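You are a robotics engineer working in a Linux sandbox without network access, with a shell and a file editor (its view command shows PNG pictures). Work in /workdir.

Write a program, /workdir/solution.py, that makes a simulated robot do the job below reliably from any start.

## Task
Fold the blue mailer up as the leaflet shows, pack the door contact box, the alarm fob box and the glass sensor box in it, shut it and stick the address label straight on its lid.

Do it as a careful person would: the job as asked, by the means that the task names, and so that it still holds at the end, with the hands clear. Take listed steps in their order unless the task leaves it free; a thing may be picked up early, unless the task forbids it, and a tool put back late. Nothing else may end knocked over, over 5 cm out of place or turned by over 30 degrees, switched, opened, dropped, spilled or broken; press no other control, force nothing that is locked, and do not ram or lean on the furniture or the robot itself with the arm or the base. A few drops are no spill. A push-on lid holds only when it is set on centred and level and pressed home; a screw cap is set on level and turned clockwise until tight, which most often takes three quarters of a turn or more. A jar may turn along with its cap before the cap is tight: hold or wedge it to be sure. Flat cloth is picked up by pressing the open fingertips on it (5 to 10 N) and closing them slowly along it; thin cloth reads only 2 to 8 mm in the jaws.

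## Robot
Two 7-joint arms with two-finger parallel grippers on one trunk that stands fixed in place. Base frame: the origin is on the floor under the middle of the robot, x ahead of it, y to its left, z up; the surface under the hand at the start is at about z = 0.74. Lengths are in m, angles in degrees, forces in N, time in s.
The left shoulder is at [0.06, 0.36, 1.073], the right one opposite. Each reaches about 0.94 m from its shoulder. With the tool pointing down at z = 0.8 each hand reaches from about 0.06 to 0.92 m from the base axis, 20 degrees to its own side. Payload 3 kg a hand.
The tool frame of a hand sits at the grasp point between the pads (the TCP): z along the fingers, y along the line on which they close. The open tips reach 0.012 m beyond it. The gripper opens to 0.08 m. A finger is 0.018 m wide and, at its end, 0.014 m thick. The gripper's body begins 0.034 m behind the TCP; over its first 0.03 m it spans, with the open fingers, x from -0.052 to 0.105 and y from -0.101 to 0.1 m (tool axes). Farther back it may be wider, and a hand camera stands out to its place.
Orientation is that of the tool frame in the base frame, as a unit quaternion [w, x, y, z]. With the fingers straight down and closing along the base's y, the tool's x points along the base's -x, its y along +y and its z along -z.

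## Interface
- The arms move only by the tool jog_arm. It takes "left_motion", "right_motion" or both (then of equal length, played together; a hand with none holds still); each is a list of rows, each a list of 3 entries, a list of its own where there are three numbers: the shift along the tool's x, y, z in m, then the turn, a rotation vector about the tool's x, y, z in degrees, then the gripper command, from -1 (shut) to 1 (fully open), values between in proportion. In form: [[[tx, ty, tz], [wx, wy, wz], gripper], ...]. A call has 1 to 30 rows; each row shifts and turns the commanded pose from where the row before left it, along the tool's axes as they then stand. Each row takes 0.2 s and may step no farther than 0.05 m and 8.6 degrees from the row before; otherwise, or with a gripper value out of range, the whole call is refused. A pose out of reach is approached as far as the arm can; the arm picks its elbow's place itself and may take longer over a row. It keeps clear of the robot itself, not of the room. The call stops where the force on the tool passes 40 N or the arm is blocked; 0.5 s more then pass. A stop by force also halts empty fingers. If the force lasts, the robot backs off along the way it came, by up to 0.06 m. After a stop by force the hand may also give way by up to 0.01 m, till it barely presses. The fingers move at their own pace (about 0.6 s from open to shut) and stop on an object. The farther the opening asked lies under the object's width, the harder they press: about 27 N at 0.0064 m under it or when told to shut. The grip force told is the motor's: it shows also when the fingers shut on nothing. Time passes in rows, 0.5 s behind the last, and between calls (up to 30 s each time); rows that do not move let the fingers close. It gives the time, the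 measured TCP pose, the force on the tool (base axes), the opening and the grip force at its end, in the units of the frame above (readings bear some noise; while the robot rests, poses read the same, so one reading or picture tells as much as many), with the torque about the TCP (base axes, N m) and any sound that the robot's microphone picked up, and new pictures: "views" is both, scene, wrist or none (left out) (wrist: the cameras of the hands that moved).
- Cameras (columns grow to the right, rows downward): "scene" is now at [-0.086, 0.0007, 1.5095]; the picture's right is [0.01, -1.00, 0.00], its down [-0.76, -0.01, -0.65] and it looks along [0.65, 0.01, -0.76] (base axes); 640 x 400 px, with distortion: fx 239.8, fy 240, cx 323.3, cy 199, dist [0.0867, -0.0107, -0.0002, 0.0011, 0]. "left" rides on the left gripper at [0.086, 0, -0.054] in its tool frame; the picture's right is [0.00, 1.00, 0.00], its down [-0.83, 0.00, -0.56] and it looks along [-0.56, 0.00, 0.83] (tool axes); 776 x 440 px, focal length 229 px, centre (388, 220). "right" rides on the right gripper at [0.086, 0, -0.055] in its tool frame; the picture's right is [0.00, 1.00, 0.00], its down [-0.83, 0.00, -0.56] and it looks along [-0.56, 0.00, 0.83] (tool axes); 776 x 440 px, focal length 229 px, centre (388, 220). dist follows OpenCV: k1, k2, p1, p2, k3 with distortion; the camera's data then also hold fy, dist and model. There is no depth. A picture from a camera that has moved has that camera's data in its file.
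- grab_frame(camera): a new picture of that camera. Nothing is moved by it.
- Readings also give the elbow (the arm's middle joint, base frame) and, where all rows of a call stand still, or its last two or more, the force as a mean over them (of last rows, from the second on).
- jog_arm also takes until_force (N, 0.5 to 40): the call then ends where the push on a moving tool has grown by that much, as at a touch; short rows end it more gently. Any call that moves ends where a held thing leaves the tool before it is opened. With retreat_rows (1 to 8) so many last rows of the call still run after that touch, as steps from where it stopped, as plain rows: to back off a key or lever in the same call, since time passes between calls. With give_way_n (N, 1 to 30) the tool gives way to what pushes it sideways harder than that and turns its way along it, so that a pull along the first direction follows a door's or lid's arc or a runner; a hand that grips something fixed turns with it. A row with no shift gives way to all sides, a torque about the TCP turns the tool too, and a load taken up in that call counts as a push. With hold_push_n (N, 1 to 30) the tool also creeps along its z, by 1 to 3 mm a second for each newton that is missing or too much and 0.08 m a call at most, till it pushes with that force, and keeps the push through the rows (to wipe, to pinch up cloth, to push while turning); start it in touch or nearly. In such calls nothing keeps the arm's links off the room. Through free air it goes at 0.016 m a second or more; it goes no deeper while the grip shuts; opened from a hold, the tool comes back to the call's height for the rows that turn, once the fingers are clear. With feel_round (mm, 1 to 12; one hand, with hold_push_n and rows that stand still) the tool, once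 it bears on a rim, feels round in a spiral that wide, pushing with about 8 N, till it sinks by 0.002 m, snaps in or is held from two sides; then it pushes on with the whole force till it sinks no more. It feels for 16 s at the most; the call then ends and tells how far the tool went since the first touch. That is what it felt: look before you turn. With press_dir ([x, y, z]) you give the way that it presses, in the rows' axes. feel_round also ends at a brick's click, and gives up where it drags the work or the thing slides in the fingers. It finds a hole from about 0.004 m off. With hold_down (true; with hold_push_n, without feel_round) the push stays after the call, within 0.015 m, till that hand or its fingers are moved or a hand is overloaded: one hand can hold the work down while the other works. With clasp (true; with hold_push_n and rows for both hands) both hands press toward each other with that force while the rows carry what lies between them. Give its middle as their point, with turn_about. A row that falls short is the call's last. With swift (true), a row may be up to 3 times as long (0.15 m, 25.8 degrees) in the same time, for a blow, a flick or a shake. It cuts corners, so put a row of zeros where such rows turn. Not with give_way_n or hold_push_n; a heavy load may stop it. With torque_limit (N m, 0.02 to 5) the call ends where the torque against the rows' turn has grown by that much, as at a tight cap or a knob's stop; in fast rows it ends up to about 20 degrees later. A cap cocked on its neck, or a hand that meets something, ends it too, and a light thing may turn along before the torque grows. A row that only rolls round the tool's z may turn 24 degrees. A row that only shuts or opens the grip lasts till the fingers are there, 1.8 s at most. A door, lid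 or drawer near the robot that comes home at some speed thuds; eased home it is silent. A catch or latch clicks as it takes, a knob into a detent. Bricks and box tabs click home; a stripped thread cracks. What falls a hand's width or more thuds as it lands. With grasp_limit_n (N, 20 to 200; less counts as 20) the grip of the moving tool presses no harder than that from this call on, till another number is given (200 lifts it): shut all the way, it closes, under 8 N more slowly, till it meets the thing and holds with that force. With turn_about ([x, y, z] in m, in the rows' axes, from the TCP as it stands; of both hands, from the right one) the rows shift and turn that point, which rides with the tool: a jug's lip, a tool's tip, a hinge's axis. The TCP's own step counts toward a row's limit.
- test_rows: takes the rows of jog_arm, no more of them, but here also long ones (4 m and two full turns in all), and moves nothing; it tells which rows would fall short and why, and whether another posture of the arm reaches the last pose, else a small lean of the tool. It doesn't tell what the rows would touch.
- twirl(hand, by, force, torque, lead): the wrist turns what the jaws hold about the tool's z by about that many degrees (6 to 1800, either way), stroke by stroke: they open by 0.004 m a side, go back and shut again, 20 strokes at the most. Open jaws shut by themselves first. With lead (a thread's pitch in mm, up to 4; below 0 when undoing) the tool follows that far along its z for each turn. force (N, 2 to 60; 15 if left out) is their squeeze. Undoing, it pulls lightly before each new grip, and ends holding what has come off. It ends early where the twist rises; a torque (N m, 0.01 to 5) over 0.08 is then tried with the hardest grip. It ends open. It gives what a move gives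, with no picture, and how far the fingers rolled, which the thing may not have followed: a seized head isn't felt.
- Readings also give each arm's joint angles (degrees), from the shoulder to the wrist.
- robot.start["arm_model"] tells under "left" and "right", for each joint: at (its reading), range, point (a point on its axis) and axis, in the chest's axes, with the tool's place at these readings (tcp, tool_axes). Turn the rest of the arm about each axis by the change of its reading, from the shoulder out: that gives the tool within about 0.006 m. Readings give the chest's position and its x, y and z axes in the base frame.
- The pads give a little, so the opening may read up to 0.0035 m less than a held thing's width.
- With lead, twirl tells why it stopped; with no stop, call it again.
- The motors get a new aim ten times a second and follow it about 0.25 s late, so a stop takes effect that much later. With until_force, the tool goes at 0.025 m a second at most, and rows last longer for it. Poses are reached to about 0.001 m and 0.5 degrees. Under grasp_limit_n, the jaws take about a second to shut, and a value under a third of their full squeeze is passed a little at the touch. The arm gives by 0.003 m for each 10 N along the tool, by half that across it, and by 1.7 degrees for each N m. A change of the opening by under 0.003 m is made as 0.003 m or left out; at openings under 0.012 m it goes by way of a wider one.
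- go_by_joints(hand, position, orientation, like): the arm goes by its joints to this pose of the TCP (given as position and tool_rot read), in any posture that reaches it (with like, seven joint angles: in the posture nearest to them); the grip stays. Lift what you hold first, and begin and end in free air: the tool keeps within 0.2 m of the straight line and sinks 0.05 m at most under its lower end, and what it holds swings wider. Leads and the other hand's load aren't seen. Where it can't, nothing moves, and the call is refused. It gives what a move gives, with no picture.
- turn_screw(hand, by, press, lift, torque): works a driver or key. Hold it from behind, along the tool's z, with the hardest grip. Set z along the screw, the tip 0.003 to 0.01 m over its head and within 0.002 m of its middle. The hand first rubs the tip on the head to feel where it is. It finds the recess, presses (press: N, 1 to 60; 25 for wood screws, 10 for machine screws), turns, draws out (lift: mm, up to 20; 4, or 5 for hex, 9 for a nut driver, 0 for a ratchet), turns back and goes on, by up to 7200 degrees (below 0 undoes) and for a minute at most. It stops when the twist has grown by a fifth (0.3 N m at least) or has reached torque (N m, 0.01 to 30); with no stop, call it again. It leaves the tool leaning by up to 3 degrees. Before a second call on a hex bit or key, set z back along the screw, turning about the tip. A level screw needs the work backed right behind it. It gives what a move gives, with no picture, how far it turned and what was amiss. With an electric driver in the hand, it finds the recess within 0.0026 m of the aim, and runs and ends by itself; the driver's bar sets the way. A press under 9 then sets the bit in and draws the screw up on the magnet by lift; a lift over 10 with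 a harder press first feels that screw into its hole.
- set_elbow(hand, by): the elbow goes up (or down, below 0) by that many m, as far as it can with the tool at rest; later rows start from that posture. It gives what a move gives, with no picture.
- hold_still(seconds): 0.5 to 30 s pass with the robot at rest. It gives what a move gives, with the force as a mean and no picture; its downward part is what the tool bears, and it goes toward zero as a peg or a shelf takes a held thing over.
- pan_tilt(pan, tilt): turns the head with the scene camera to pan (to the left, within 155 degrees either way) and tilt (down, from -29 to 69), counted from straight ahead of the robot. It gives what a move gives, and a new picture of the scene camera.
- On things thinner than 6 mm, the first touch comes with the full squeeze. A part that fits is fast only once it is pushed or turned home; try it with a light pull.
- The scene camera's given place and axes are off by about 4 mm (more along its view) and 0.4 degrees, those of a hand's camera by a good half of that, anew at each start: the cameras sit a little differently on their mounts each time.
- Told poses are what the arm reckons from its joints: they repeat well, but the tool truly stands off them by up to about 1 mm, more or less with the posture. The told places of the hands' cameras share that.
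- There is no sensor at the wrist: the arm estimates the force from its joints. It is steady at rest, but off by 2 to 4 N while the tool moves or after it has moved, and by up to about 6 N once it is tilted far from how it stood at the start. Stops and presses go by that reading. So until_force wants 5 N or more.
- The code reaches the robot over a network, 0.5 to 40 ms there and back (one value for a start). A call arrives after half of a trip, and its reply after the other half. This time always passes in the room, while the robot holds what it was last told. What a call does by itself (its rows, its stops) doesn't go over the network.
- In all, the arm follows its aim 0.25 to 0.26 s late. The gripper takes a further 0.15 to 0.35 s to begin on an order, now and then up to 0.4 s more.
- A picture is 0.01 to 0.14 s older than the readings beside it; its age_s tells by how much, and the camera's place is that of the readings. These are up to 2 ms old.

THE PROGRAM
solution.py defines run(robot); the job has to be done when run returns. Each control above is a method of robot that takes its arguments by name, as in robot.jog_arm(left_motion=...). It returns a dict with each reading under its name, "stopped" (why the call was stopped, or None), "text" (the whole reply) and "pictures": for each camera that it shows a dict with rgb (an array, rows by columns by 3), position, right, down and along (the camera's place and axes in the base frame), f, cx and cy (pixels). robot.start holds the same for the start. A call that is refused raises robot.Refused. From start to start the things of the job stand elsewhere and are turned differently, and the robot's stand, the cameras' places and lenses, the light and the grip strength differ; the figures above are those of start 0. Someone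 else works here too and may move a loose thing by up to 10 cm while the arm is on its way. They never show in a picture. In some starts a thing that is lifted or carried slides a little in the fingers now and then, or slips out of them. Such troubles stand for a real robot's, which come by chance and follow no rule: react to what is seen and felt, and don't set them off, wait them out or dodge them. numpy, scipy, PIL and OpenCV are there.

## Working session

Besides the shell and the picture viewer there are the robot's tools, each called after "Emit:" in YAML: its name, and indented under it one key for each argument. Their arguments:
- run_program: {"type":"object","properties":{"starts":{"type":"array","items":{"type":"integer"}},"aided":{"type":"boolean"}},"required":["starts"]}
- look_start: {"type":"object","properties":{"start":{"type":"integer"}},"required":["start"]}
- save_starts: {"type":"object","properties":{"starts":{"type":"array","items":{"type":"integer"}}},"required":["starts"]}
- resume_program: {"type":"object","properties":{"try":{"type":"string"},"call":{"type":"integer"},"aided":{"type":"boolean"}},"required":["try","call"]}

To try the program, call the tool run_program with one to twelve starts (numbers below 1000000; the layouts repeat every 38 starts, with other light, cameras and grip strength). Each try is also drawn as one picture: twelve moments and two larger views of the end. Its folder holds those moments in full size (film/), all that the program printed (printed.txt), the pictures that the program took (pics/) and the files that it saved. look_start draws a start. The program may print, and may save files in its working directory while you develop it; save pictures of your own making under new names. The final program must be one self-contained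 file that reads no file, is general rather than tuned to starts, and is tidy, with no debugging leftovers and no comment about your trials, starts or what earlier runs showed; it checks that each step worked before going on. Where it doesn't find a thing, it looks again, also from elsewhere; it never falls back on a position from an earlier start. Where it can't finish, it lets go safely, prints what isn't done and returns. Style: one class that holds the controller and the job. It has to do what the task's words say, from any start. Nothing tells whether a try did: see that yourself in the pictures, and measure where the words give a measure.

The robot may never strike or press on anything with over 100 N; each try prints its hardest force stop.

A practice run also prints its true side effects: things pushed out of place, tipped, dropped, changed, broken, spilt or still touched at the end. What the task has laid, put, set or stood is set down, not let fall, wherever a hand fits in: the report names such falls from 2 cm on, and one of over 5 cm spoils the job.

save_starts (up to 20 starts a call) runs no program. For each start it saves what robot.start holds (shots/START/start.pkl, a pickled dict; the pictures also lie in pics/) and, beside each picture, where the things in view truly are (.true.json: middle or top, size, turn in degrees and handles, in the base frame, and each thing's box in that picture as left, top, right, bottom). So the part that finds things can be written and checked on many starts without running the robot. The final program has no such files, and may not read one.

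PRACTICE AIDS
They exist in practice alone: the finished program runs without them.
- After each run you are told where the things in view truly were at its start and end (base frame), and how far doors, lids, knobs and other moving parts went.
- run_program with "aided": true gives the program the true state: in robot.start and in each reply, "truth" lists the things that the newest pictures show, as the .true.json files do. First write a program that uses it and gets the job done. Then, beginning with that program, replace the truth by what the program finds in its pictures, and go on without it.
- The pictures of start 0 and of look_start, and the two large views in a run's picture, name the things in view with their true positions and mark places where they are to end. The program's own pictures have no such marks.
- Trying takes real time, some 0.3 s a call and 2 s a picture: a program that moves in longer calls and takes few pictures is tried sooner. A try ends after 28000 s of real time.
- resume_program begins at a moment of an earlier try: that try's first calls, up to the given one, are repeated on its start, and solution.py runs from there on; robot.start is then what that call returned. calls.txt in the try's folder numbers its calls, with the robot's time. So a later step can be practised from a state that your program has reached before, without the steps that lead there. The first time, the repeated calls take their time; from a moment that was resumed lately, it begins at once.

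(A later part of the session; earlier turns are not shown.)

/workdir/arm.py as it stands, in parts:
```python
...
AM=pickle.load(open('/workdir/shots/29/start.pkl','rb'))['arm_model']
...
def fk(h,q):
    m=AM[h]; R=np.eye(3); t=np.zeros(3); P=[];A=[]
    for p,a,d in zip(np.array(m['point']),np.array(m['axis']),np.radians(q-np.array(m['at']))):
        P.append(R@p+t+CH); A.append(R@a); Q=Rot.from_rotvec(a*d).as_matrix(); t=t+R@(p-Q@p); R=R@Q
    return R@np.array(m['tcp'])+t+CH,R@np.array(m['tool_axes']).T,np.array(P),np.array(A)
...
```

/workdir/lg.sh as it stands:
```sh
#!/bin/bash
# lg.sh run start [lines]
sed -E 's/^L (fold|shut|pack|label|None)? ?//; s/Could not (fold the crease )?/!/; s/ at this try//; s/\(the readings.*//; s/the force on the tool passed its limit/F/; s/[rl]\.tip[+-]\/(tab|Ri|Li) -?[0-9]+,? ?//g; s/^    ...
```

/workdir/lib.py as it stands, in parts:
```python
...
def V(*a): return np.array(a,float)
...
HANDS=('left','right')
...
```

```bash
cd /workdir; ./lg.sh 070 50 | cut -c1-220 | tail -30; ls runs | tail -8; ls runs/070_start58 runs/070_start58/film; cat model.py off.py; cat lay.py t9.py
```

```text
survey c6 [469 -73 -90] e[0.4 1.1 -0.1] tray[1.1 1.8 -0.1] lab[4.2 0.1 0.4]
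pin c10 1.00 e[0.9 1 -0.2]
c28 0.97 e[-0.6 0.8 -0.2] F88/85 Rf-15/-14 Lf-16/-14
make_room c36 0.97 e[-0.8 1.3 0.1] at[447 -45 -90]
pin c40 0.98 e[0 1.4 0.1]
take_wing:768 c46 [Rf-14 Lf-14 F85 Lw24] M[0 0.4 0.1] l[161.8 197.9 50] f[0 -1 1] w0 r[-61.1 199.9 5] f[-3 -8 24] w0
take_wing:774 c47 [Lw31] M[0 0.4 0.1] l[95.3 206.7 42] f[1 1 0] w80 r[-61.1 199.9 4.9] f[-3 -7 24] w0
take_wing:774 c48 [Lw48] M[0 0.4 0.1] l[81.9 207.2 53.1] f[3 0 4] w80
take_wing:774 c49 [Lw59] M[0 0.4 0.1] l[69.2 206.4 55] f[3 1 0] w80
take_wing:775 c50 [Lw55] M[0 0.4 0.1] l[101.5 206.7 35.2] f[1 1 0] w12
take_wing:776 c51 [Lw60] M[0 0.4 0.1] l[101.6 206.5 35.7] f[1 2 1] w3
take_wing:776 c52 [] M[0 0.4 0.1] l[101.6 206.5 35.7] f[0 2 1] w3
take_wing:776 c53 [] M[0 0.4 0.1] l[101.6 206.5 35.7] f[0 2 1] w3
raise_back:799 c61 [L6 Ro2 Lw53] M[1 1.4 0.1] l[104.7 196.4 65] f[1 0 1] w3 r[-224.9 0.4 4.6] f[-1 -3 20] w51
raise_back:799 c63 [L11 Lw47] M[1.1 3.4 -0.9] l[107.5 180.4 91.1] f[0 3 0] w3 r[-224.4 0.6 4.6] f[1 -4 19] w51
raise_back:799 c65 [L12 Lw40] M[1.1 5.4 -0.9] l[111.7 161.1 111.9] f[2 2 0] w3 r[-224.3 0.6 4.6] f[1 -4 20] w51
raise_back:799 c67 [L9 Lw32] M[1.1 5.4 -0.9] l[115.2 137.9 128.4] f[3 3 0] w3
raise_back:799 c69 [Lw24] M[1.1 5.4 -0.9] l[118.3 113.6 140.7] f[2 2 1] w3
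raise_back:799 c71 [L8 Lw16] M[1.1 5.4 -0.9] l[121.1 87.6 147.6] f[3 3 3] w3 r[-224.2 0.6 4.6] f[0 -3 19] w51
raise_back:799 c73 [Lw7] M[1.1 5.4 -0.9] l[122.5 61.7 150.5] f[4 3 3] w3
raise_back:799 c75 [L2 Ro0 Lw0] M[1.1 5.4 -0.9] l[123.3 45.5 150.1] f[5 3 6] w3
raise_back:799 c77 [L-8 Lw-6] M[1.1 5.4 -0.9] l[123.3 31.3 147.4] f[6 2 14] w3 r[-224.3 0.6 4.6] f[0 -4 22] w51
raise_back:799 c79 [L-20 Lw-13] M[1.1 5.4 -0.9] l[121.9 16.7 141.8] f[6 0 19] w3
raise_back:799 c81 [L-35 Lw-21] M[1.1 5.4 -0.9] l[120.1 5.1 131.1] f[4 -4 14] w3 r[-224.3 0.7 4.6] f[0 -3 18] w51
raise_back:799 c83 [Rb-8 Ro-2 Lb-8 Lw-26] M[1.1 5.4 -0.9] l[119.5 -2.9 123.8] f[9 -2 30] w3 r[-224.3 0.8 4.6] f[0 -3 21] w51
raise_back:799 c85 [Rb-21 Lb-21] M[1.1 5.4 -0.9] l[119.7 -14.2 120.3] f[4 0 11] w3 r[-224.4 1.4 4.9] f[1 1 3] w51
!back: stopped in row 6 (left hand): F at 41 N 
at c85 [] M[1.1 5.4 -0.9] l[119.7 -14.2 120.3] f[4 0 11] w3
   ~ l[-34,28,51,140,64,48,-167] r[18,22,-6,149,-37,15,-42]
c94 0.98 e[-1.5 1.1 0.4] B72/73 L-13/-14 Rb-5/-6 Rw1/0 Lb-5/-6 Lw5/4
069_start58
069_start63
069_start64
069_start71
069_start75
070_start50
070_start58
070_start71
runs/070_start58:
calls.txt
film
film.png
joints.pkl
log.txt
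pics
printed.txt
solution.py

runs/070_start58/film:
00_0s.png
01_13s.png
02_22s.png
03_34s.png
04_46s.png
05_52s.png
06_64s.png
07_70s.png
08_83s.png
09_97s.png
10_103s.png
11_110s.png
from lib import *
def sym(h): return h+[(-x,y) for x,y in h[::-1]]
def mir(p): return [(-x,y) for x,y in p[::-1]]
EAR=[(90,62),(141,62.5),(145,66),(145,112),(120,126),(90,128)]
RIGHT={'o':[(93.2,-60),(164.3,-60),(164.3,60),(93.2,60)],'t':[(164.3,-56),(171.1,-56),(171.1,56),(164.3,56)],
 'i':[(171.1,-56),(241,-53),(241,53),(171.1,56)],'b':EAR,'f':[(x,-y) for x,y in EAR[::-1]],
 'w':[(82,134),(95,136),(108,142),(120,151),(132,164),(144.5,182),(144.5,217),(82,239)]}
PAN={'0':(None,None,None,sym([(93.2,-59),(93.2,59)])),
 'F':('0',(0,-59),(-1,0),sym([(0,-118),(7.5,-121),(11,-129),(90,-129),(90,-59)])[:-1]),
 'B':('0',(0,59),(1,0),sym([(90,59),(90,130)])),
 'L':('B',(0,130),(1,0),sym([(82.5,130),(82.5,245)])),
 'T':('L',(0,244.6),(1,0),sym([(77.5,244.6),(77.5,292),(75,301),(68,308),(58,310.5)]))}
for S,s in (('R',1),('L',-1)):
    for k,par,x in (('o','0',93.2),('t',S+'o',164.3),('i',S+'t',171.1),('f','F',89.9),('b','B',89.9),('w','L',82)):
        PAN[S+k]=(par,(s*x,0),(0,-s),RIGHT[k] if s>0 else mir(RIGHT[k]))
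def frames(ang):
    """flat (x,y,z) -> folded, mm"""
    T={'0':(np.eye(3),np.zeros(3))}
    for k,(par,piv,ax,_) in PAN.items():
        if par is None: continue
        R=Rot.from_rotvec(V(*ax,0)*ang.get(k,0),degrees=True).as_matrix(); c=V(*piv,1.5)
        Rp,tp=T[par]; T[k]=(Rp@R,Rp@(c-R@c)+tp)
    return T
def on(ang,k,x,y,z=0):
    R,t=frames(ang)[k]; return R@V(x,y,z)+t
def _fill(poly,st=3):
    P=np.array(poly,np.float32); lo,hi=P.min(0),P.max(0)
    G=[(x,y) for x in np.arange(lo[0],hi[0],st) for y in np.arange(lo[1],hi[1],st) if cv2.pointPolygonTest(P,(float(x),float(y)),False)>0]
    for a,b in zip(P,np.roll(P,-1,0)):
        G+=list(np.linspace(a,b,int(np.linalg.norm(b-a)/2)+2))
    return np.c_[np.array(G),np.full(len(G),1.5)]
FILL={k:_fill(v[3]) for k,v in PAN.items()}
def parts(w):
    h=w/2; c,s=np.cos(np.radians(34)),np.sin(np.radians(34))
    P={'body':((0,0,-66),(28,101,31),np.eye(3)),'rear':((-42,0,-68),(14,21,18),np.eye(3)),'cam':((95,0,-68),(21,21,12),ry(-34)),
       'arm':((55,0,-86),(32,10,5),ry(-20)),'wrist':((0,0,-180),(46,46,75),np.eye(3))}
    for n,g in (('+',1),('-',-1)):
        P['tip'+n]=((0,g*(h+7),2.5),(9,7,9.5),np.eye(3)); P['fin'+n]=((0,g*(h+15),-16),(10,4,11),rx(g*30)); P['root'+n]=((0,g*(h+17),-30),(10.5,8,6),np.eye(3))
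    return P
def _surf(c,e,R):
    G=np.stack(np.meshgrid(*[np.linspace(-1,1,max(2,int(x/3))) for x in e]),-1).reshape(-1,3)
    G=G[np.abs(G).max(1)>.999]*e; return G@R.T+c
def dist(pts,c,e,R):
    q=np.abs((pts-c)@R)-e
    return (np.linalg.norm(np.maximum(q,0),axis=1)+np.minimum(q.max(1),0)).min()
def boxes(tcp,R,w): return {n:(tcp+R@V(*c),V(*e),R@Q) for n,(c,e,Q) in parts(w).items()}
def clear(hands,ang,lim=5,skip=()):
    """hands: {name:(tcp mm,R,w mm)} in the mailer frame"""
    T=frames(ang); out=[]; B={h:boxes(*v) for h,v in hands.items()}
    for h,bx in B.items():
        for n,b in bx.items():
            z=b[0][2]-np.abs(b[2][2])@b[1]
            if z<lim: out.append(f'{h}.{n}/tab {z:.0f}')
            for k in PAN:
                d=dist(FILL[k]@T[k][0].T+T[k][1],*b)-1.5
                if d<lim: out.append(f'{h}.{n}/{k} {d:.0f}')
    if len(B)==2:
        a,b=B.values(); best=min((dist(_surf(*x),*y),n,m) for n,x in a.items() for m,y in b.items())
        if best[0]<40: out.append('HANDS %.0f %s/%s'%best)
    return ', '.join(o for o in out if not any(k in o for k in skip))
import pickle,model
from sol import *
from aid import SH
class Dummy:
    start=pickle.load(open('/workdir/shots/37/start.pkl','rb'))
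def make():
    b=Packer(Dummy); b.origin=vec(0,0,0); b.yaw=0; return b
def chk(near,far,ang,lim=6,skip=()):
    H={n:(w[0],w[1],w[2] or 0) for n,w in (('n',near),('f',far)) if w is not None}
    return model.clear(H,{SH[k]:v for k,v in ang.items()},lim,skip)
LEFT={'outer-':90,'top-':80,'inner-':100,'front ear-':90,'back ear-':90,'front':88,'back':88,'lid':-19,'wing-':-4}
import json,glob,numpy as np,cv2,model
from lib import *
from geo import *
def things(s):
    T={}
    for f in glob.glob(f'shots/{s}/pics/*.true.json'):
        for t in json.load(open(f))['things']: T[t['name']]=t
    return T
def rect(c,sz,yaw): return np.array([(V(a*sz[0]/2,b*sz[1]/2,0)@rz(yaw).T)[:2]+c[:2] for a,b in((1,1),(1,-1),(-1,-1),(-1,1))])
if __name__=='__main__':
  S=200;tiles=[]
  for s in range(38):
    T=things(s); c=load(f'shots/{s}/pics/000_scene')
    xs,ys=np.meshgrid(np.arange(1.1,.1,-1/S),np.arange(.65,-.65,-1/S),indexing='ij')
    uv=proj(c,np.c_[xs.ravel(),ys.ravel(),np.full(xs.size,.74)]).reshape(*xs.shape,2).astype(np.float32)
    im=cv2.remap(c['rgb'],uv[...,0],uv[...,1],cv2.INTER_LINEAR)
    px=lambda P:np.int32(np.c_[(.65-P[:,1])*S,(1.1-P[:,0])*S])
    m=T['blue mailer']
    l=T.get('address label')
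    if l: cv2.polylines(im,[px(rect(V(*l['centre'])+rz(l['yaw'])@V(0,.038,0),(.12,.118),l['yaw']))],True,(255,0,0))
    cv2.putText(im,f"{s} {m['yaw']:.0f}",(2,12),0,.45,(255,255,0),1)
    tiles.append(im)
  tiles+=[tiles[0]*0]*2
  Image.fromarray(np.vstack([np.hstack(tiles[i:i+8]) for i in range(0,40,8)])).save('m1.png')
from sol import *
import arm,lay
np.set_printoptions(precision=0,suppress=True)
for x,y in ((400,0),(480,0),(480,120),(480,-120),(600,0)):
    o=''
    for h,s in (('left',-1),('right',1)):
        R=ry(25*s)@rz(90*s)@ACROSS
        r=arm.follow(h,[(vec(150*s,0,300)-R@vec(*TIP),R)]*3,o=(x/1000,y/1000))
        o+=' '+arm.show(r[-1])
    print(x,y,o)
print(arm.AM['left']['range'])
def dense(faces):
    return np.concatenate([np.linspace(a,b,8) for f in faces for a,b in zip(f,np.roll(f,-1,0))])
for s in range(38):
    T=lay.things(s); P=lambda n:vec(T[n]['centre'][0]*1000,T[n]['centre'][1]*1000,T[n]['yaw'])
    if not all(n in T for n in('blue mailer','yellow pick tray','address label')): print(s,'missing'); continue
    m,tr,lab=P('blue mailer'),P('yellow pick tray'),P('address label'); fe=vec(*placed(lab,(0,38,0))[:2],lab[2])
    xs=placed(m,np.concatenate(mailer_faces({})))[:,0]
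    def clr(p): return min(distance_to(p,tr,TRAY),distance_to(p,fe,FEEDER))
    def room(l,r,d):
        x=np.clip(480,xs.min()+90,xs.max()-d)
        out=[(X,Y,0) for X in np.linspace(-l,r,24) for Y in np.linspace(-70,70,8)]
        y=max(range(-250,251,5),key=lambda y:min(clr(placed((x,y,-90),out)),20)-abs(y)/100)
        return vec(x,y,-90),clr(placed((x,y,-90),out))
    g,c=room(280,246,330); pts=dense(mailer_faces({'front':86}))
    res=[]
    for lead in (1,2,4):
        poses=[m+(g-m)*vec(min(1,lead*t),min(1,lead*t),t) for t in np.linspace(0,1,21)]
        res.append((int(min(clr(placed(p,pts)) for p in poses)),int(max(placed(p,pts)[:,0].max() for p in poses)-xs.max())))
    r=[room(*a) for a in((280,246,150),(150,365,150),(260,260,150))]
    print(s,m,g[:2],int(c),res,*[f'{a[:2]}{int(b)}' for a,b in r])
```

View /workdir/runs/070_start58/film.png

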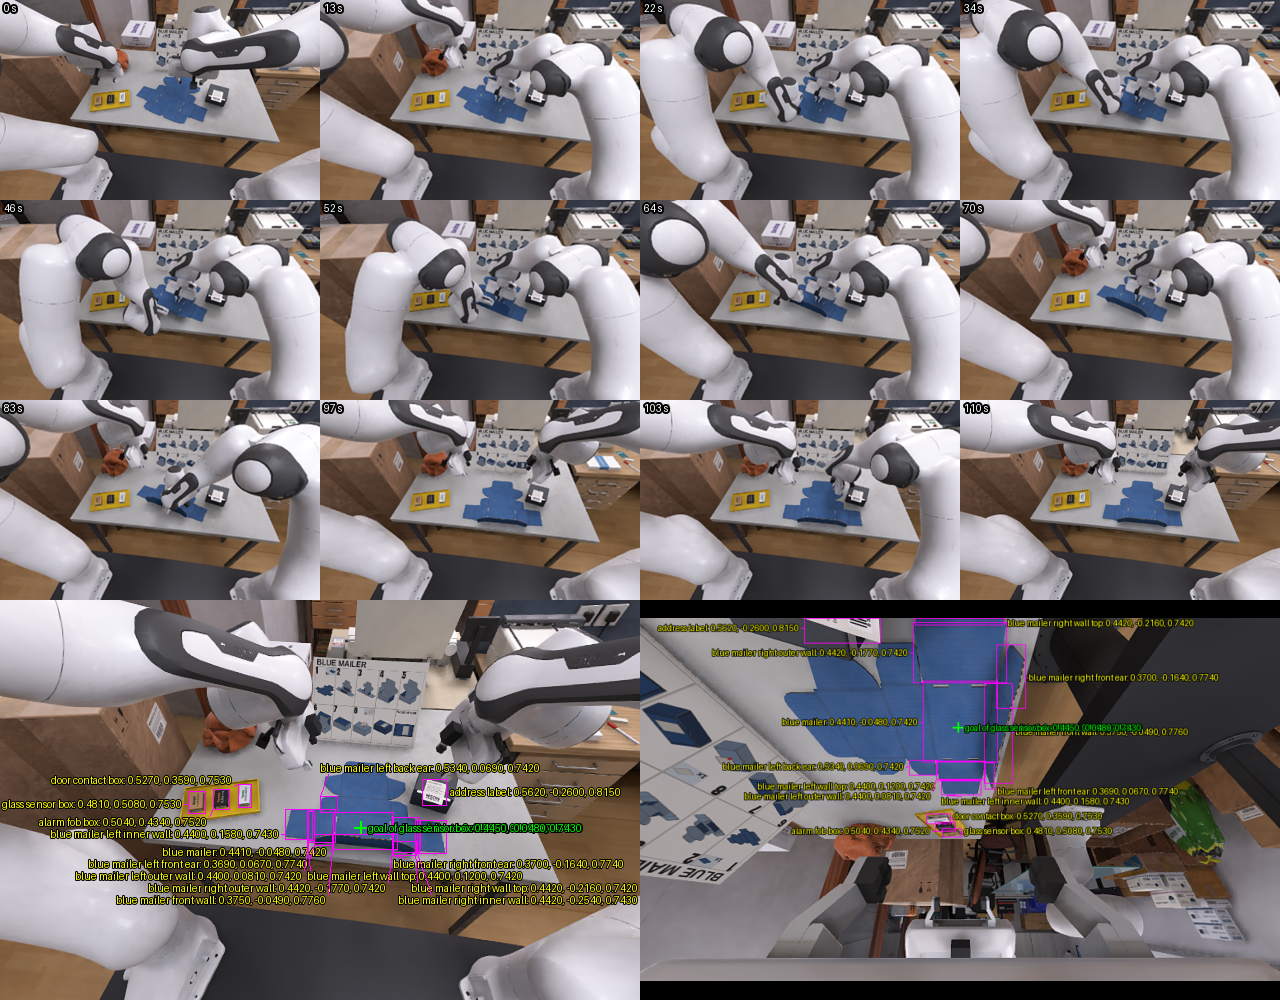

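```bash
cd /workdir; cat runs/070_start58/calls.txt | tail -12 | cut -c1-200; cat lib.py | head -60; nproc
```

```text
32 91.0 s jog_arm
33 94.3 s jog_arm
34 97.1 s jog_arm
35 97.1 s grab_frame
36 97.2 s grab_frame
37 100.8 s jog_arm
38 102.8 s jog_arm
39 104.3 s jog_arm
40 106.0 s jog_arm
41 109.7 s jog_arm
42 109.8 s grab_frame
43 109.8 s grab_frame
import numpy as np, cv2
from scipy.spatial.transform import Rotation as Rot
np.set_printoptions(precision=4,suppress=True,linewidth=150)
DOWN=np.diag([-1.,1.,-1.])
def rx(a): return Rot.from_euler('x',a,degrees=True).as_matrix()
def ry(a): return Rot.from_euler('y',a,degrees=True).as_matrix()
def rz(a): return Rot.from_euler('z',a,degrees=True).as_matrix()
def V(*a): return np.array(a,float)
def qm(q): return Rot.from_quat([q[1],q[2],q[3],q[0]]).as_matrix()
def mq(R):
    q=Rot.from_matrix(R).as_quat(); return [float(q[3]),float(q[0]),float(q[1]),float(q[2])]
HANDS=('left','right')
class Base:
    def __init__(s,robot):
        s.robot=robot; s.last=dict(robot.start); s.pics=dict(robot.start.get('pictures') or {})
        s.w={h:s.last[h+'_width'] for h in HANDS}
        s.n=0; s.cmd={h:s.pose(h) for h in HANDS}
    def pose(s,h): return V(*s.last[h+'_position']),qm(s.last[h+'_tool_rot'])
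    def force(s,h): return V(*s.last[h+'_contact_force'])
    def take(s,r):
        s.last.update(r); s.n+=1
        s.pics.update(r.get('pictures') or {})
        return r
    def move(s,left=None,right=None,step=0.045,turn=8.,**kw):
        """waypoints (p,R,width); None keeps the value before"""
        ways={h:(w if isinstance(w,list) else [w]) for h,w in (('left',left),('right',right)) if w is not None}
        cur={h:(*s.cmd[h],s.w[h]) for h in ways}
        pts={h:[] for h in ways}
        for i in range(max(len(w) for w in ways.values())):
            nxt={}; n=1e-6; d=1e-6
            for h,w in ways.items():
                t=w[min(i,len(w)-1)]; t=tuple(t)+(None,)*(3-len(t))
                nxt[h]=tuple(c if x is None else x for c,x in zip(cur[h],t))
                dp=np.linalg.norm(nxt[h][0]-cur[h][0]); da=np.degrees(Rot.from_matrix(cur[h][1].T@nxt[h][1]).magnitude())
                n=max(n,dp/step,da/turn); d=max(d,dp/.005,da/4)
            left_=[0.]
            while left_[-1]<1-1e-6: left_.append(left_[-1]+min(1/n,max(1/d,.7*left_[-1]),1))
            fr=1-np.array(left_[-2::-1])/left_[-1]
            for h in ways:
                p0,R0,w0=cur[h];p1,R1,w1=nxt[h]; rv=Rot.from_matrix(R0.T@R1).as_rotvec()
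                for f in fr: pts[h].append((p0+(p1-p0)*f,R0@Rot.from_rotvec(rv*f).as_matrix(),w0+(w1-w0)*f))
            cur=nxt
        N=len(next(iter(pts.values()))); views=kw.pop('views',None)
        ref={h:s.cmd[h] for h in ways}
        for a in range(0,N,30):
            args=dict(kw)
            for h in ways:
                p,R=ref[h]; rows=[]
                for p1,R1,w1 in pts[h][a:a+30]:
                    rows.append([(R.T@(p1-p)).tolist(),Rot.from_matrix(R.T@R1).as_rotvec(degrees=True).tolist(),float(np.clip(w1/0.04-1,-1,1))])
                    p,R=p1,R1; s.w[h]=w1
                ref[h]=(p,R); args[h+'_motion']=rows
            if views and a+30>=N: args['views']=views
            r=s.take(s.robot.jog_arm(**args))
            for h in ways: s.cmd[h]=s.pose(h) if r['stopped'] else ref[h]
            if r['stopped']: break
        return r
    def grab(s,c):
        r=s.robot.grab_frame(camera=c); s.pics.update(r['pictures']); return r['pictures'][c]
2
```

```bash
cd /workdir; ls runs/*/joints.pkl; cat > t11.py <<'E'
import pickle,glob,arm
from lib import *
np.set_printoptions(precision=0,suppress=True,linewidth=200)
def load(f):
    out=[]
    with open(f,'rb') as h:
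        while True:
            try: out.append(pickle.load(h))
            except EOFError: return out
if __name__=='__main__':
  for f in ['runs/070_start71/joints.pkl']:
    for n,who,c,k,q0,q1,st,F in load(f):
        o=f'{n} {who[0][0] if who else ""} {c[:3]}'
        for h in HANDS:
            if h+'_motion' in k or k.get('hand')==h:
                p,R,P,A=arm.fk(h,V(*q1[h])); o+=f' {h[0]}{len(k.get(h+"_motion",[]))} {V(*q1[h])} el{P[3]*1000}'
        if n%2==0 or c!='jog_arm': print(o)
E
python t11.py; python -c "
import arm
m=arm.AM['left']
for k,v in m.items(): print(k,v)"
```

```text
runs/070_start50/joints.pkl
runs/070_start58/joints.pkl
runs/070_start71/joints.pkl
4 park jog l14 [ 13.  -7.  -1. 132.  31.  54. -97.] el[ 103.  352. 1397.] r14 [ 32.  -3. -10. 129.  31.  49. -88.] el[ 122. -338. 1393.]
8 pin jog l2 [ 17.  41.   5. 107.  30.  58.  32.] el[ 315.  275. 1259.]
10 pin jog l6 [ 17.  42.   5. 107.  30.  57.  32.] el[ 318.  274. 1254.]
12 peel jog r21 [ 38.  27.  -2. 139.   5.  14. -91.] el[ 234. -228. 1316.]
14 peel jog r15 [ 38.  28.  -2. 138.   4.  14. -91.] el[ 237. -227. 1313.]
16 peel jog r18 [ 37.  23.  -2. 132.   3.  24. -90.] el[ 220. -241. 1332.]
18 raise_front jog r30 [ 12.  36.  31. 143.  37. -30. -38.] el[ 289. -269. 1288.]
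20 raise_front jog r8 [ 34.  38.   9. 125.  43. -12. -38.] el[ 269. -206. 1272.]
21 wait hol
22 raise_front jog r30 [ 69.  16. -37. 138.  18.  31. -15.] el[ 160. -238. 1359.]
24 park go_ r0 [ 42.  -3. -20. 129.  30.  48. -87.] el[ 124. -341. 1393.]
26 unpin jog l13 [ 12.  15.   2. 122.  26.  71.  32.] el[ 219.  323. 1356.]
30 carry jog r22 [ 46.  31. -10. 122.  11.  28. -98.] el[ 230. -202. 1303.]
32 carry jog r26 [ 61.  22. -16. 140.  18.  20. -62.] el[ 172. -205. 1338.]
34 carry jog r14 [ 64. -13. -27. 149.  -8.  43. -47.] el[  94. -375. 1398.]
36 park go_ r0 [ 23. -16.  -4. 142.  31.  48. -90.] el[  56. -367. 1400.]
40 pin jog r4 [ 26.  48.  -1.  97.  28.  32. -89.] el[ 322. -237. 1225.]
44 peel jog l18 [ 20.  45.  -2. 103.   2.  32.  16.] el[ 326.  269. 1239.]
46 peel jog l30 [ 21.  41.  -2. 103.   2.  37.  18.] el[ 313.  265. 1257.]
48 take_wing jog l5 [ 20.  39.  -2. 105.   2.  37.  16.] el[ 307.  274. 1268.]
50 take_wing jog l5 [ 4. 54. 16. 81. 22. 62. -3.] el[ 359.  318. 1197.]
52 take_wing jog l8 [ 2. 55. 16. 82. 22. 62. -6.] el[ 363.  327. 1191.]
54 take_wing jog l1 [ 2. 55. 16. 82. 22. 62. -6.] el[ 363.  328. 1192.]
56 unpin jog r4 [ 25.  46.  -1.  99.  28.  32. -88.] el[ 317. -239. 1235.]
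58 park jog r16 [ 23. -16.  -3. 142.  30.  49. -89.] el[  54. -368. 1400.]
60 pin jog r4 [ 17.  24.   1. 142. -35.  21. -40.] el[ 256. -299. 1327.]
62 raise_back jog l10 [ -3.  45.  21.  98.  28.  46. -18.] el[ 338.  344. 1243.]
64 raise_back jog l10 [-11.  38.  30. 111.  38.  32. -34.] el[ 314.  366. 1278.]
66 raise_back jog l10 [-24.  37.  44. 120.  52.  22. -59.] el[ 299.  402. 1291.]
68 raise_back jog l10 [-39.  41.  59. 126.  62.  18. -86.] el[ 291.  454. 1284.]
70 raise_back jog l10 [ -50.   48.   68.  130.   66.   17. -109.] el[ 281.  506. 1264.]
72 raise_back jog l10 [ -57.   52.   72.  135.   65.   20. -127.] el[ 269.  539. 1249.]
74 raise_back jog l10 [ -62.   54.   73.  138.   59.   23. -139.] el[ 258.  559. 1239.]
76 raise_back jog l6 [ -62.   52.   72.  139.   53.   28. -141.] el[ 253.  560. 1245.]
78 raise_back jog l5 [ -62.   50.   70.  139.   48.   33. -142.] el[ 253.  553. 1252.]
80 raise_back jog l5 [ -60.   49.   68.  138.   42.   37. -142.] el[ 256.  546. 1257.]
82 raise_back jog l5 [ -58.   48.   66.  137.   37.   41. -144.] el[ 262.  539. 1257.]
84 raise_back jog l5 [ -55.   48.   63.  135.   32.   44. -145.] el[ 270.  529. 1257.]
86 raise_back jog l6 [ -58.   48.   66.  140.   32.   37. -151.] el[ 262.  538. 1257.]
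88 wait hol
108 park go_ l0 [ 24. -16.  -4. 143.  30.  49. -89.] el[  53.  370. 1399.]
110 unpin jog r4 [ 16.  21.   2. 143. -33.  23. -42.] el[ 241. -306. 1340.]
112 park jog r9 [ 21. -16.  -1. 142.  31.  49. -89.] el[  55. -363. 1400.]
at [1.15, -19.18, -0.14, 140.88, -0.06, 58.25, 1.05]
range [[-164.0, 164.0], [-99.0, 99.0], [-164.0, 164.0], [6.0, 174.0], [-164.0, 164.0], [-33.0, 179.0], [-209.0, 119.0]]
point [[0.06, 0.36, 0.0], [0.06, 0.36, 0.0], [-0.0438, 0.3621, 0.2985], [0.0341, 0.3607, 0.3256], [0.4041, 0.354, 0.194], [0.4041, 0.354, 0.194], [0.4922, 0.3524, 0.0871]]
axis [[0.0, 0.0, -1.0], [0.0201, 0.9998, 0.0], [0.3285, -0.0066, -0.9445], [0.0178, 0.9998, -0.0008], [-0.8507, 0.0156, 0.5255], [0.0184, 0.9998, 0.0001], [-0.0008, -0.0001, 1.0]]
slides [False, False, False, False, False, False, False]
tcp [0.4923, 0.3524, -0.0129]
tool_axes [[-1.0, 0.0, -0.0008], [0.0, 1.0, 0.0001], [0.0008, 0.0001, -1.0]]
```

```bash
cd /workdir; cat > arm.py <<'E'
import pickle
from lib import *
AM=pickle.load(open('/workdir/shots/29/start.pkl','rb'))['arm_model']
CH=V(0,0,1.073)
RG=np.array(AM['left']['range']); MID=RG.mean(1); HALF=(RG[:,1]-RG[:,0])/2
MM={h:(np.array(m['point']),np.array(m['axis']),np.array(m['at']),np.array(m['tcp']),np.array(m['tool_axes']).T) for h,m in AM.items() if h in HANDS}
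def fk(h,q):
    pts,axs,at,tcp,T=MM[h]; R=np.eye(3); t=np.zeros(3); P=np.zeros((7,3));A=np.zeros((7,3))
    for i,d in enumerate(np.radians(q-at)):
        p=pts[i];a=axs[i]; P[i]=R@p+t; A[i]=R@a; Q=cv2.Rodrigues(a*d)[0]; t=t+R@(p-Q@p); R=R@Q
    return R@tcp+t+CH,R@T,P+CH,A
PAR=dict(k=0.0,lim=0.0,rest=V(0,-10,0,135,0,55,-45),w=V(1,1,1,1,1,1,1),pw=6)
def ik(h,p,R,q,n=3,par=PAR):
    q=q.copy()
    for i in range(n):
        p0,R0,P,A=fk(h,q); e=np.r_[p-p0,cv2.Rodrigues(R@R0.T)[0].ravel()*.3]
        J=np.vstack([np.cross(A,p0-P).T,A.T*.3]); free=np.ones(7)
        for _ in range(2):
            Jf=J*free; Ji=Jf.T@np.linalg.inv(Jf@Jf.T+1e-5*np.eye(6)); dq=Ji@e
            if i==0:
                u=(q-MID)/HALF; g=par['k']*par['w']*np.radians(par['rest']-q)-par['lim']*np.sign(u)*np.abs(u)**par['pw']
                dq=dq+(np.eye(7)-Ji@Jf)@(g*free)
            q1=q+np.degrees(dq*min(1,.3/max(np.abs(dq).max(),1e-9))); bad=(q1<RG[:,0]-1e-6)|(q1>RG[:,1]+1e-6)
            if not (bad&((q<=RG[:,0]+.01)|(q>=RG[:,1]-.01))).any(): break
            free[bad]=0
        q=np.clip(q1,RG[:,0],RG[:,1])
    return q,np.linalg.norm(e)*1000,np.minimum(q-RG[:,0],RG[:,1]-q)
E
cat > t12.py <<'E'
import glob,arm
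from t11 import *
C=[]
for f in glob.glob('runs/*/joints.pkl'):
    for n,who,c,k,q0,q1,st,F in load(f):
        if c=='jog_arm' and not st and 'hold_push_n' not in k:
            for h in HANDS:
                if h+'_motion' in k: C.append((h,k[h+'_motion'],V(*q0[h]),V(*q1[h]),n,who))
def sim(h,rows,q0,q1,par):
    p,R,*_=arm.fk(h,q0); q=q0
    for t,w,g in rows:
        p=p+R@V(*t); R=R@Rot.from_rotvec(w,degrees=True).as_matrix(); q,e,m=arm.ik(h,p,R,q,2,par)
    p,R,*_=arm.fk(h,q1); q,_,_=arm.ik(h,p,R,q,2,{**par,'k':0,'lim':0})
    return q
def null(h,q):
    p0,R0,P,A=arm.fk(h,q); J=np.vstack([np.cross(A,p0-P).T,A.T*.3]); v=np.linalg.svd(J)[2][-1]; return v*np.sign(v[2])
if __name__=='__main__':
  out=[]
  for h,rows,q0,q1,n,who in C:
    q=sim(h,rows,q0,q1,arm.PAR); d=null(h,q1)@(q1-q)
    out.append((abs(d),n,who[0][0] if who else '',h[0],len(rows),q0,q1,d))
  print(len(out),np.percentile([o[0] for o in out],[50,75,90,97])*10)
  for o in sorted(out,key=lambda o:-o[0])[:22]: print(*o[1:7],'%.1f'%o[7])
E
python t12.py
```

```text
151 [ 2.  7. 22. 51.]
23 park r 16 [ 69.  16. -37. 138.  18.  31. -15.] [ 69.  -4. -46. 128.  27.  48. -85.] 7.4
22 park l 20 [ 78.   6. -26. 150.   6.  25.  46.] [ 92. -27. -61. 141.  -3.  39. -57.] 6.2
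107 park l 15 [ -51.   48.   54.  116.   38.   63. -110.] [ -50.  -37.   61.  139.   61.   72. -110.] -5.9
17 raise_front l 30 [ 37.  18.  16. 144. -13.  20. -26.] [111.  38. -50. 147. -11.  -5.  82.] 5.6
22 raise_front r 30 [ 34.  38.   9. 125.  43. -12. -38.] [ 69.  16. -37. 138.  18.  31. -15.] 5.1
19 raise_front l 25 [ 38.  29.   0. 155.  17. -33.   2.] [ 51.  34. -21. 142. -10. -22.  26.] -5.0
22 raise_front l 30 [ 46.  34. -17. 140. -13. -17.  27.] [ 21.   5.   6. 149.  -1.  28.   8.] -5.0
29 carry r 22 [ 31.  -5. -10. 131.  30.  49. -88.] [ 41.  29.   1. 125.  -2.  26. -25.] -4.8
18 raise_front l 30 [ 20.  13.  10. 151.  -9.  16. -71.] [ 38.  29.   0. 155.  17. -33.   2.] -3.6
18 raise_front r 30 [ 37.  19.  -2. 139.   3.  21. -90.] [ 12.  36.  31. 143.  37. -30. -38.] -3.6
19 raise_front r 25 [ 12.  36.  31. 143.  37. -30. -38.] [ 24.  39.  18. 129.  38. -20. -37.] -3.2
41 peel l 27 [ 30. -18.  -3. 144.  30.  46. -83.] [ 30.  44.  -7. 105.  10.  32.  16.] -2.9
26 park r 21 [ 34.  24. -14. 108.  27.  79.  27.] [ 31.  -5. -10. 131.  30.  49. -88.] 2.6
37 pin r 18 [ 32. -24. -16. 149.  23.  49. -88.] [  32.   43.  -10.  106.   42.   32. -102.] 2.3
26 park r 19 [ 24.  19.  -9. 115.  12.  80.   9.] [ 30. -22. -20. 147.  22.  51. -92.] -2.2
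88 park l 14 [ -40.   21.   49.  140.   58.   58. -164.] [ -38.  -35.   58.  141.   60.   67. -103.] -2.2
55 unpin r 7 [  32.   42.  -10.  107.   40.   32. -100.] [  29.   27.  -14.  114.   34.   40. -100.] 2.0
7 pin r 30 [ 34.  -4. -12. 130.  30.  49. -88.] [ 37.  48. -10.  94.  35.  69.  26.] -2.0
25 unpin r 13 [ 37.  46. -10.  95.  35.  69.  27.] [ 34.  24. -14. 108.  27.  79.  27.] 1.8
72 raise_back l 10 [ -50.   48.   68.  130.   66.   17. -109.] [ -57.   52.   72.  135.   65.   20. -127.] -1.7
57 unpin r 7 [ 25.  46.  -1.  99.  28.  32. -88.] [ 21.  32.  -3. 106.  25.  40. -90.] 1.7
4 park r 14 [ 23. -11.   0. 132.   0.  58.  23.] [ 34.  -4. -12. 130.  30.  49. -88.] 1.6
```

```bash
cd /workdir; cat > t13.py <<'E'
from t12 import *
from scipy.optimize import least_squares
np.set_printoptions(precision=3)
C=[c for c in C if len(c[1])>=6]
N=[null(c[0],c[3]) for c in C]
def res(par): return V(*[n@(c[3]-sim(*c[:4],par)) for c,n in zip(C,N)])
for name,mk,x0 in (
  ('mid',lambda x:{**arm.PAR,'k':x[0],'rest':arm.MID},[0.]),
  ('at',lambda x:{**arm.PAR,'k':x[0],'rest':V(*arm.AM['left']['at'])},[0.]),
  ('lim',lambda x:{**arm.PAR,'lim':x[0]},[0.]),
  ('w',lambda x:{**arm.PAR,'k':1,'w':V(*x[:7]),'lim':x[7],'rest':V(*arm.AM['left']['at'])},[0.]*8)):
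    r=least_squares(lambda x:res(mk(x)),x0,diff_step=None,x_scale=.01,max_nfev=4,loss='soft_l1',jac=lambda x:np.stack([(res(mk(x+d))-res(mk(x)))/.002 for d in .002*np.eye(len(x))],1))
    print(name,r.x,np.percentile(abs(r.fun),[50,75,90,97,100]))
print(np.percentile(abs(res(arm.PAR)),[50,75,90,97,100]))
E
time python t13.py
```

```text
mid [0.001] [0.504 1.354 2.985 5.079 6.918]
at [0.001] [0.429 1.235 3.271 5.013 6.461]
lim [0.021] [0.525 1.462 2.81  5.274 7.307]
w [ 0.001  0.001  0.003 -0.001  0.005  0.005 -0.     0.002] [0.438 1.282 2.912 4.641 6.095]
[0.464 1.44  3.29  5.638 7.431]
real	0m52.184s
user	0m52.249s
sys	0m0.082s
```

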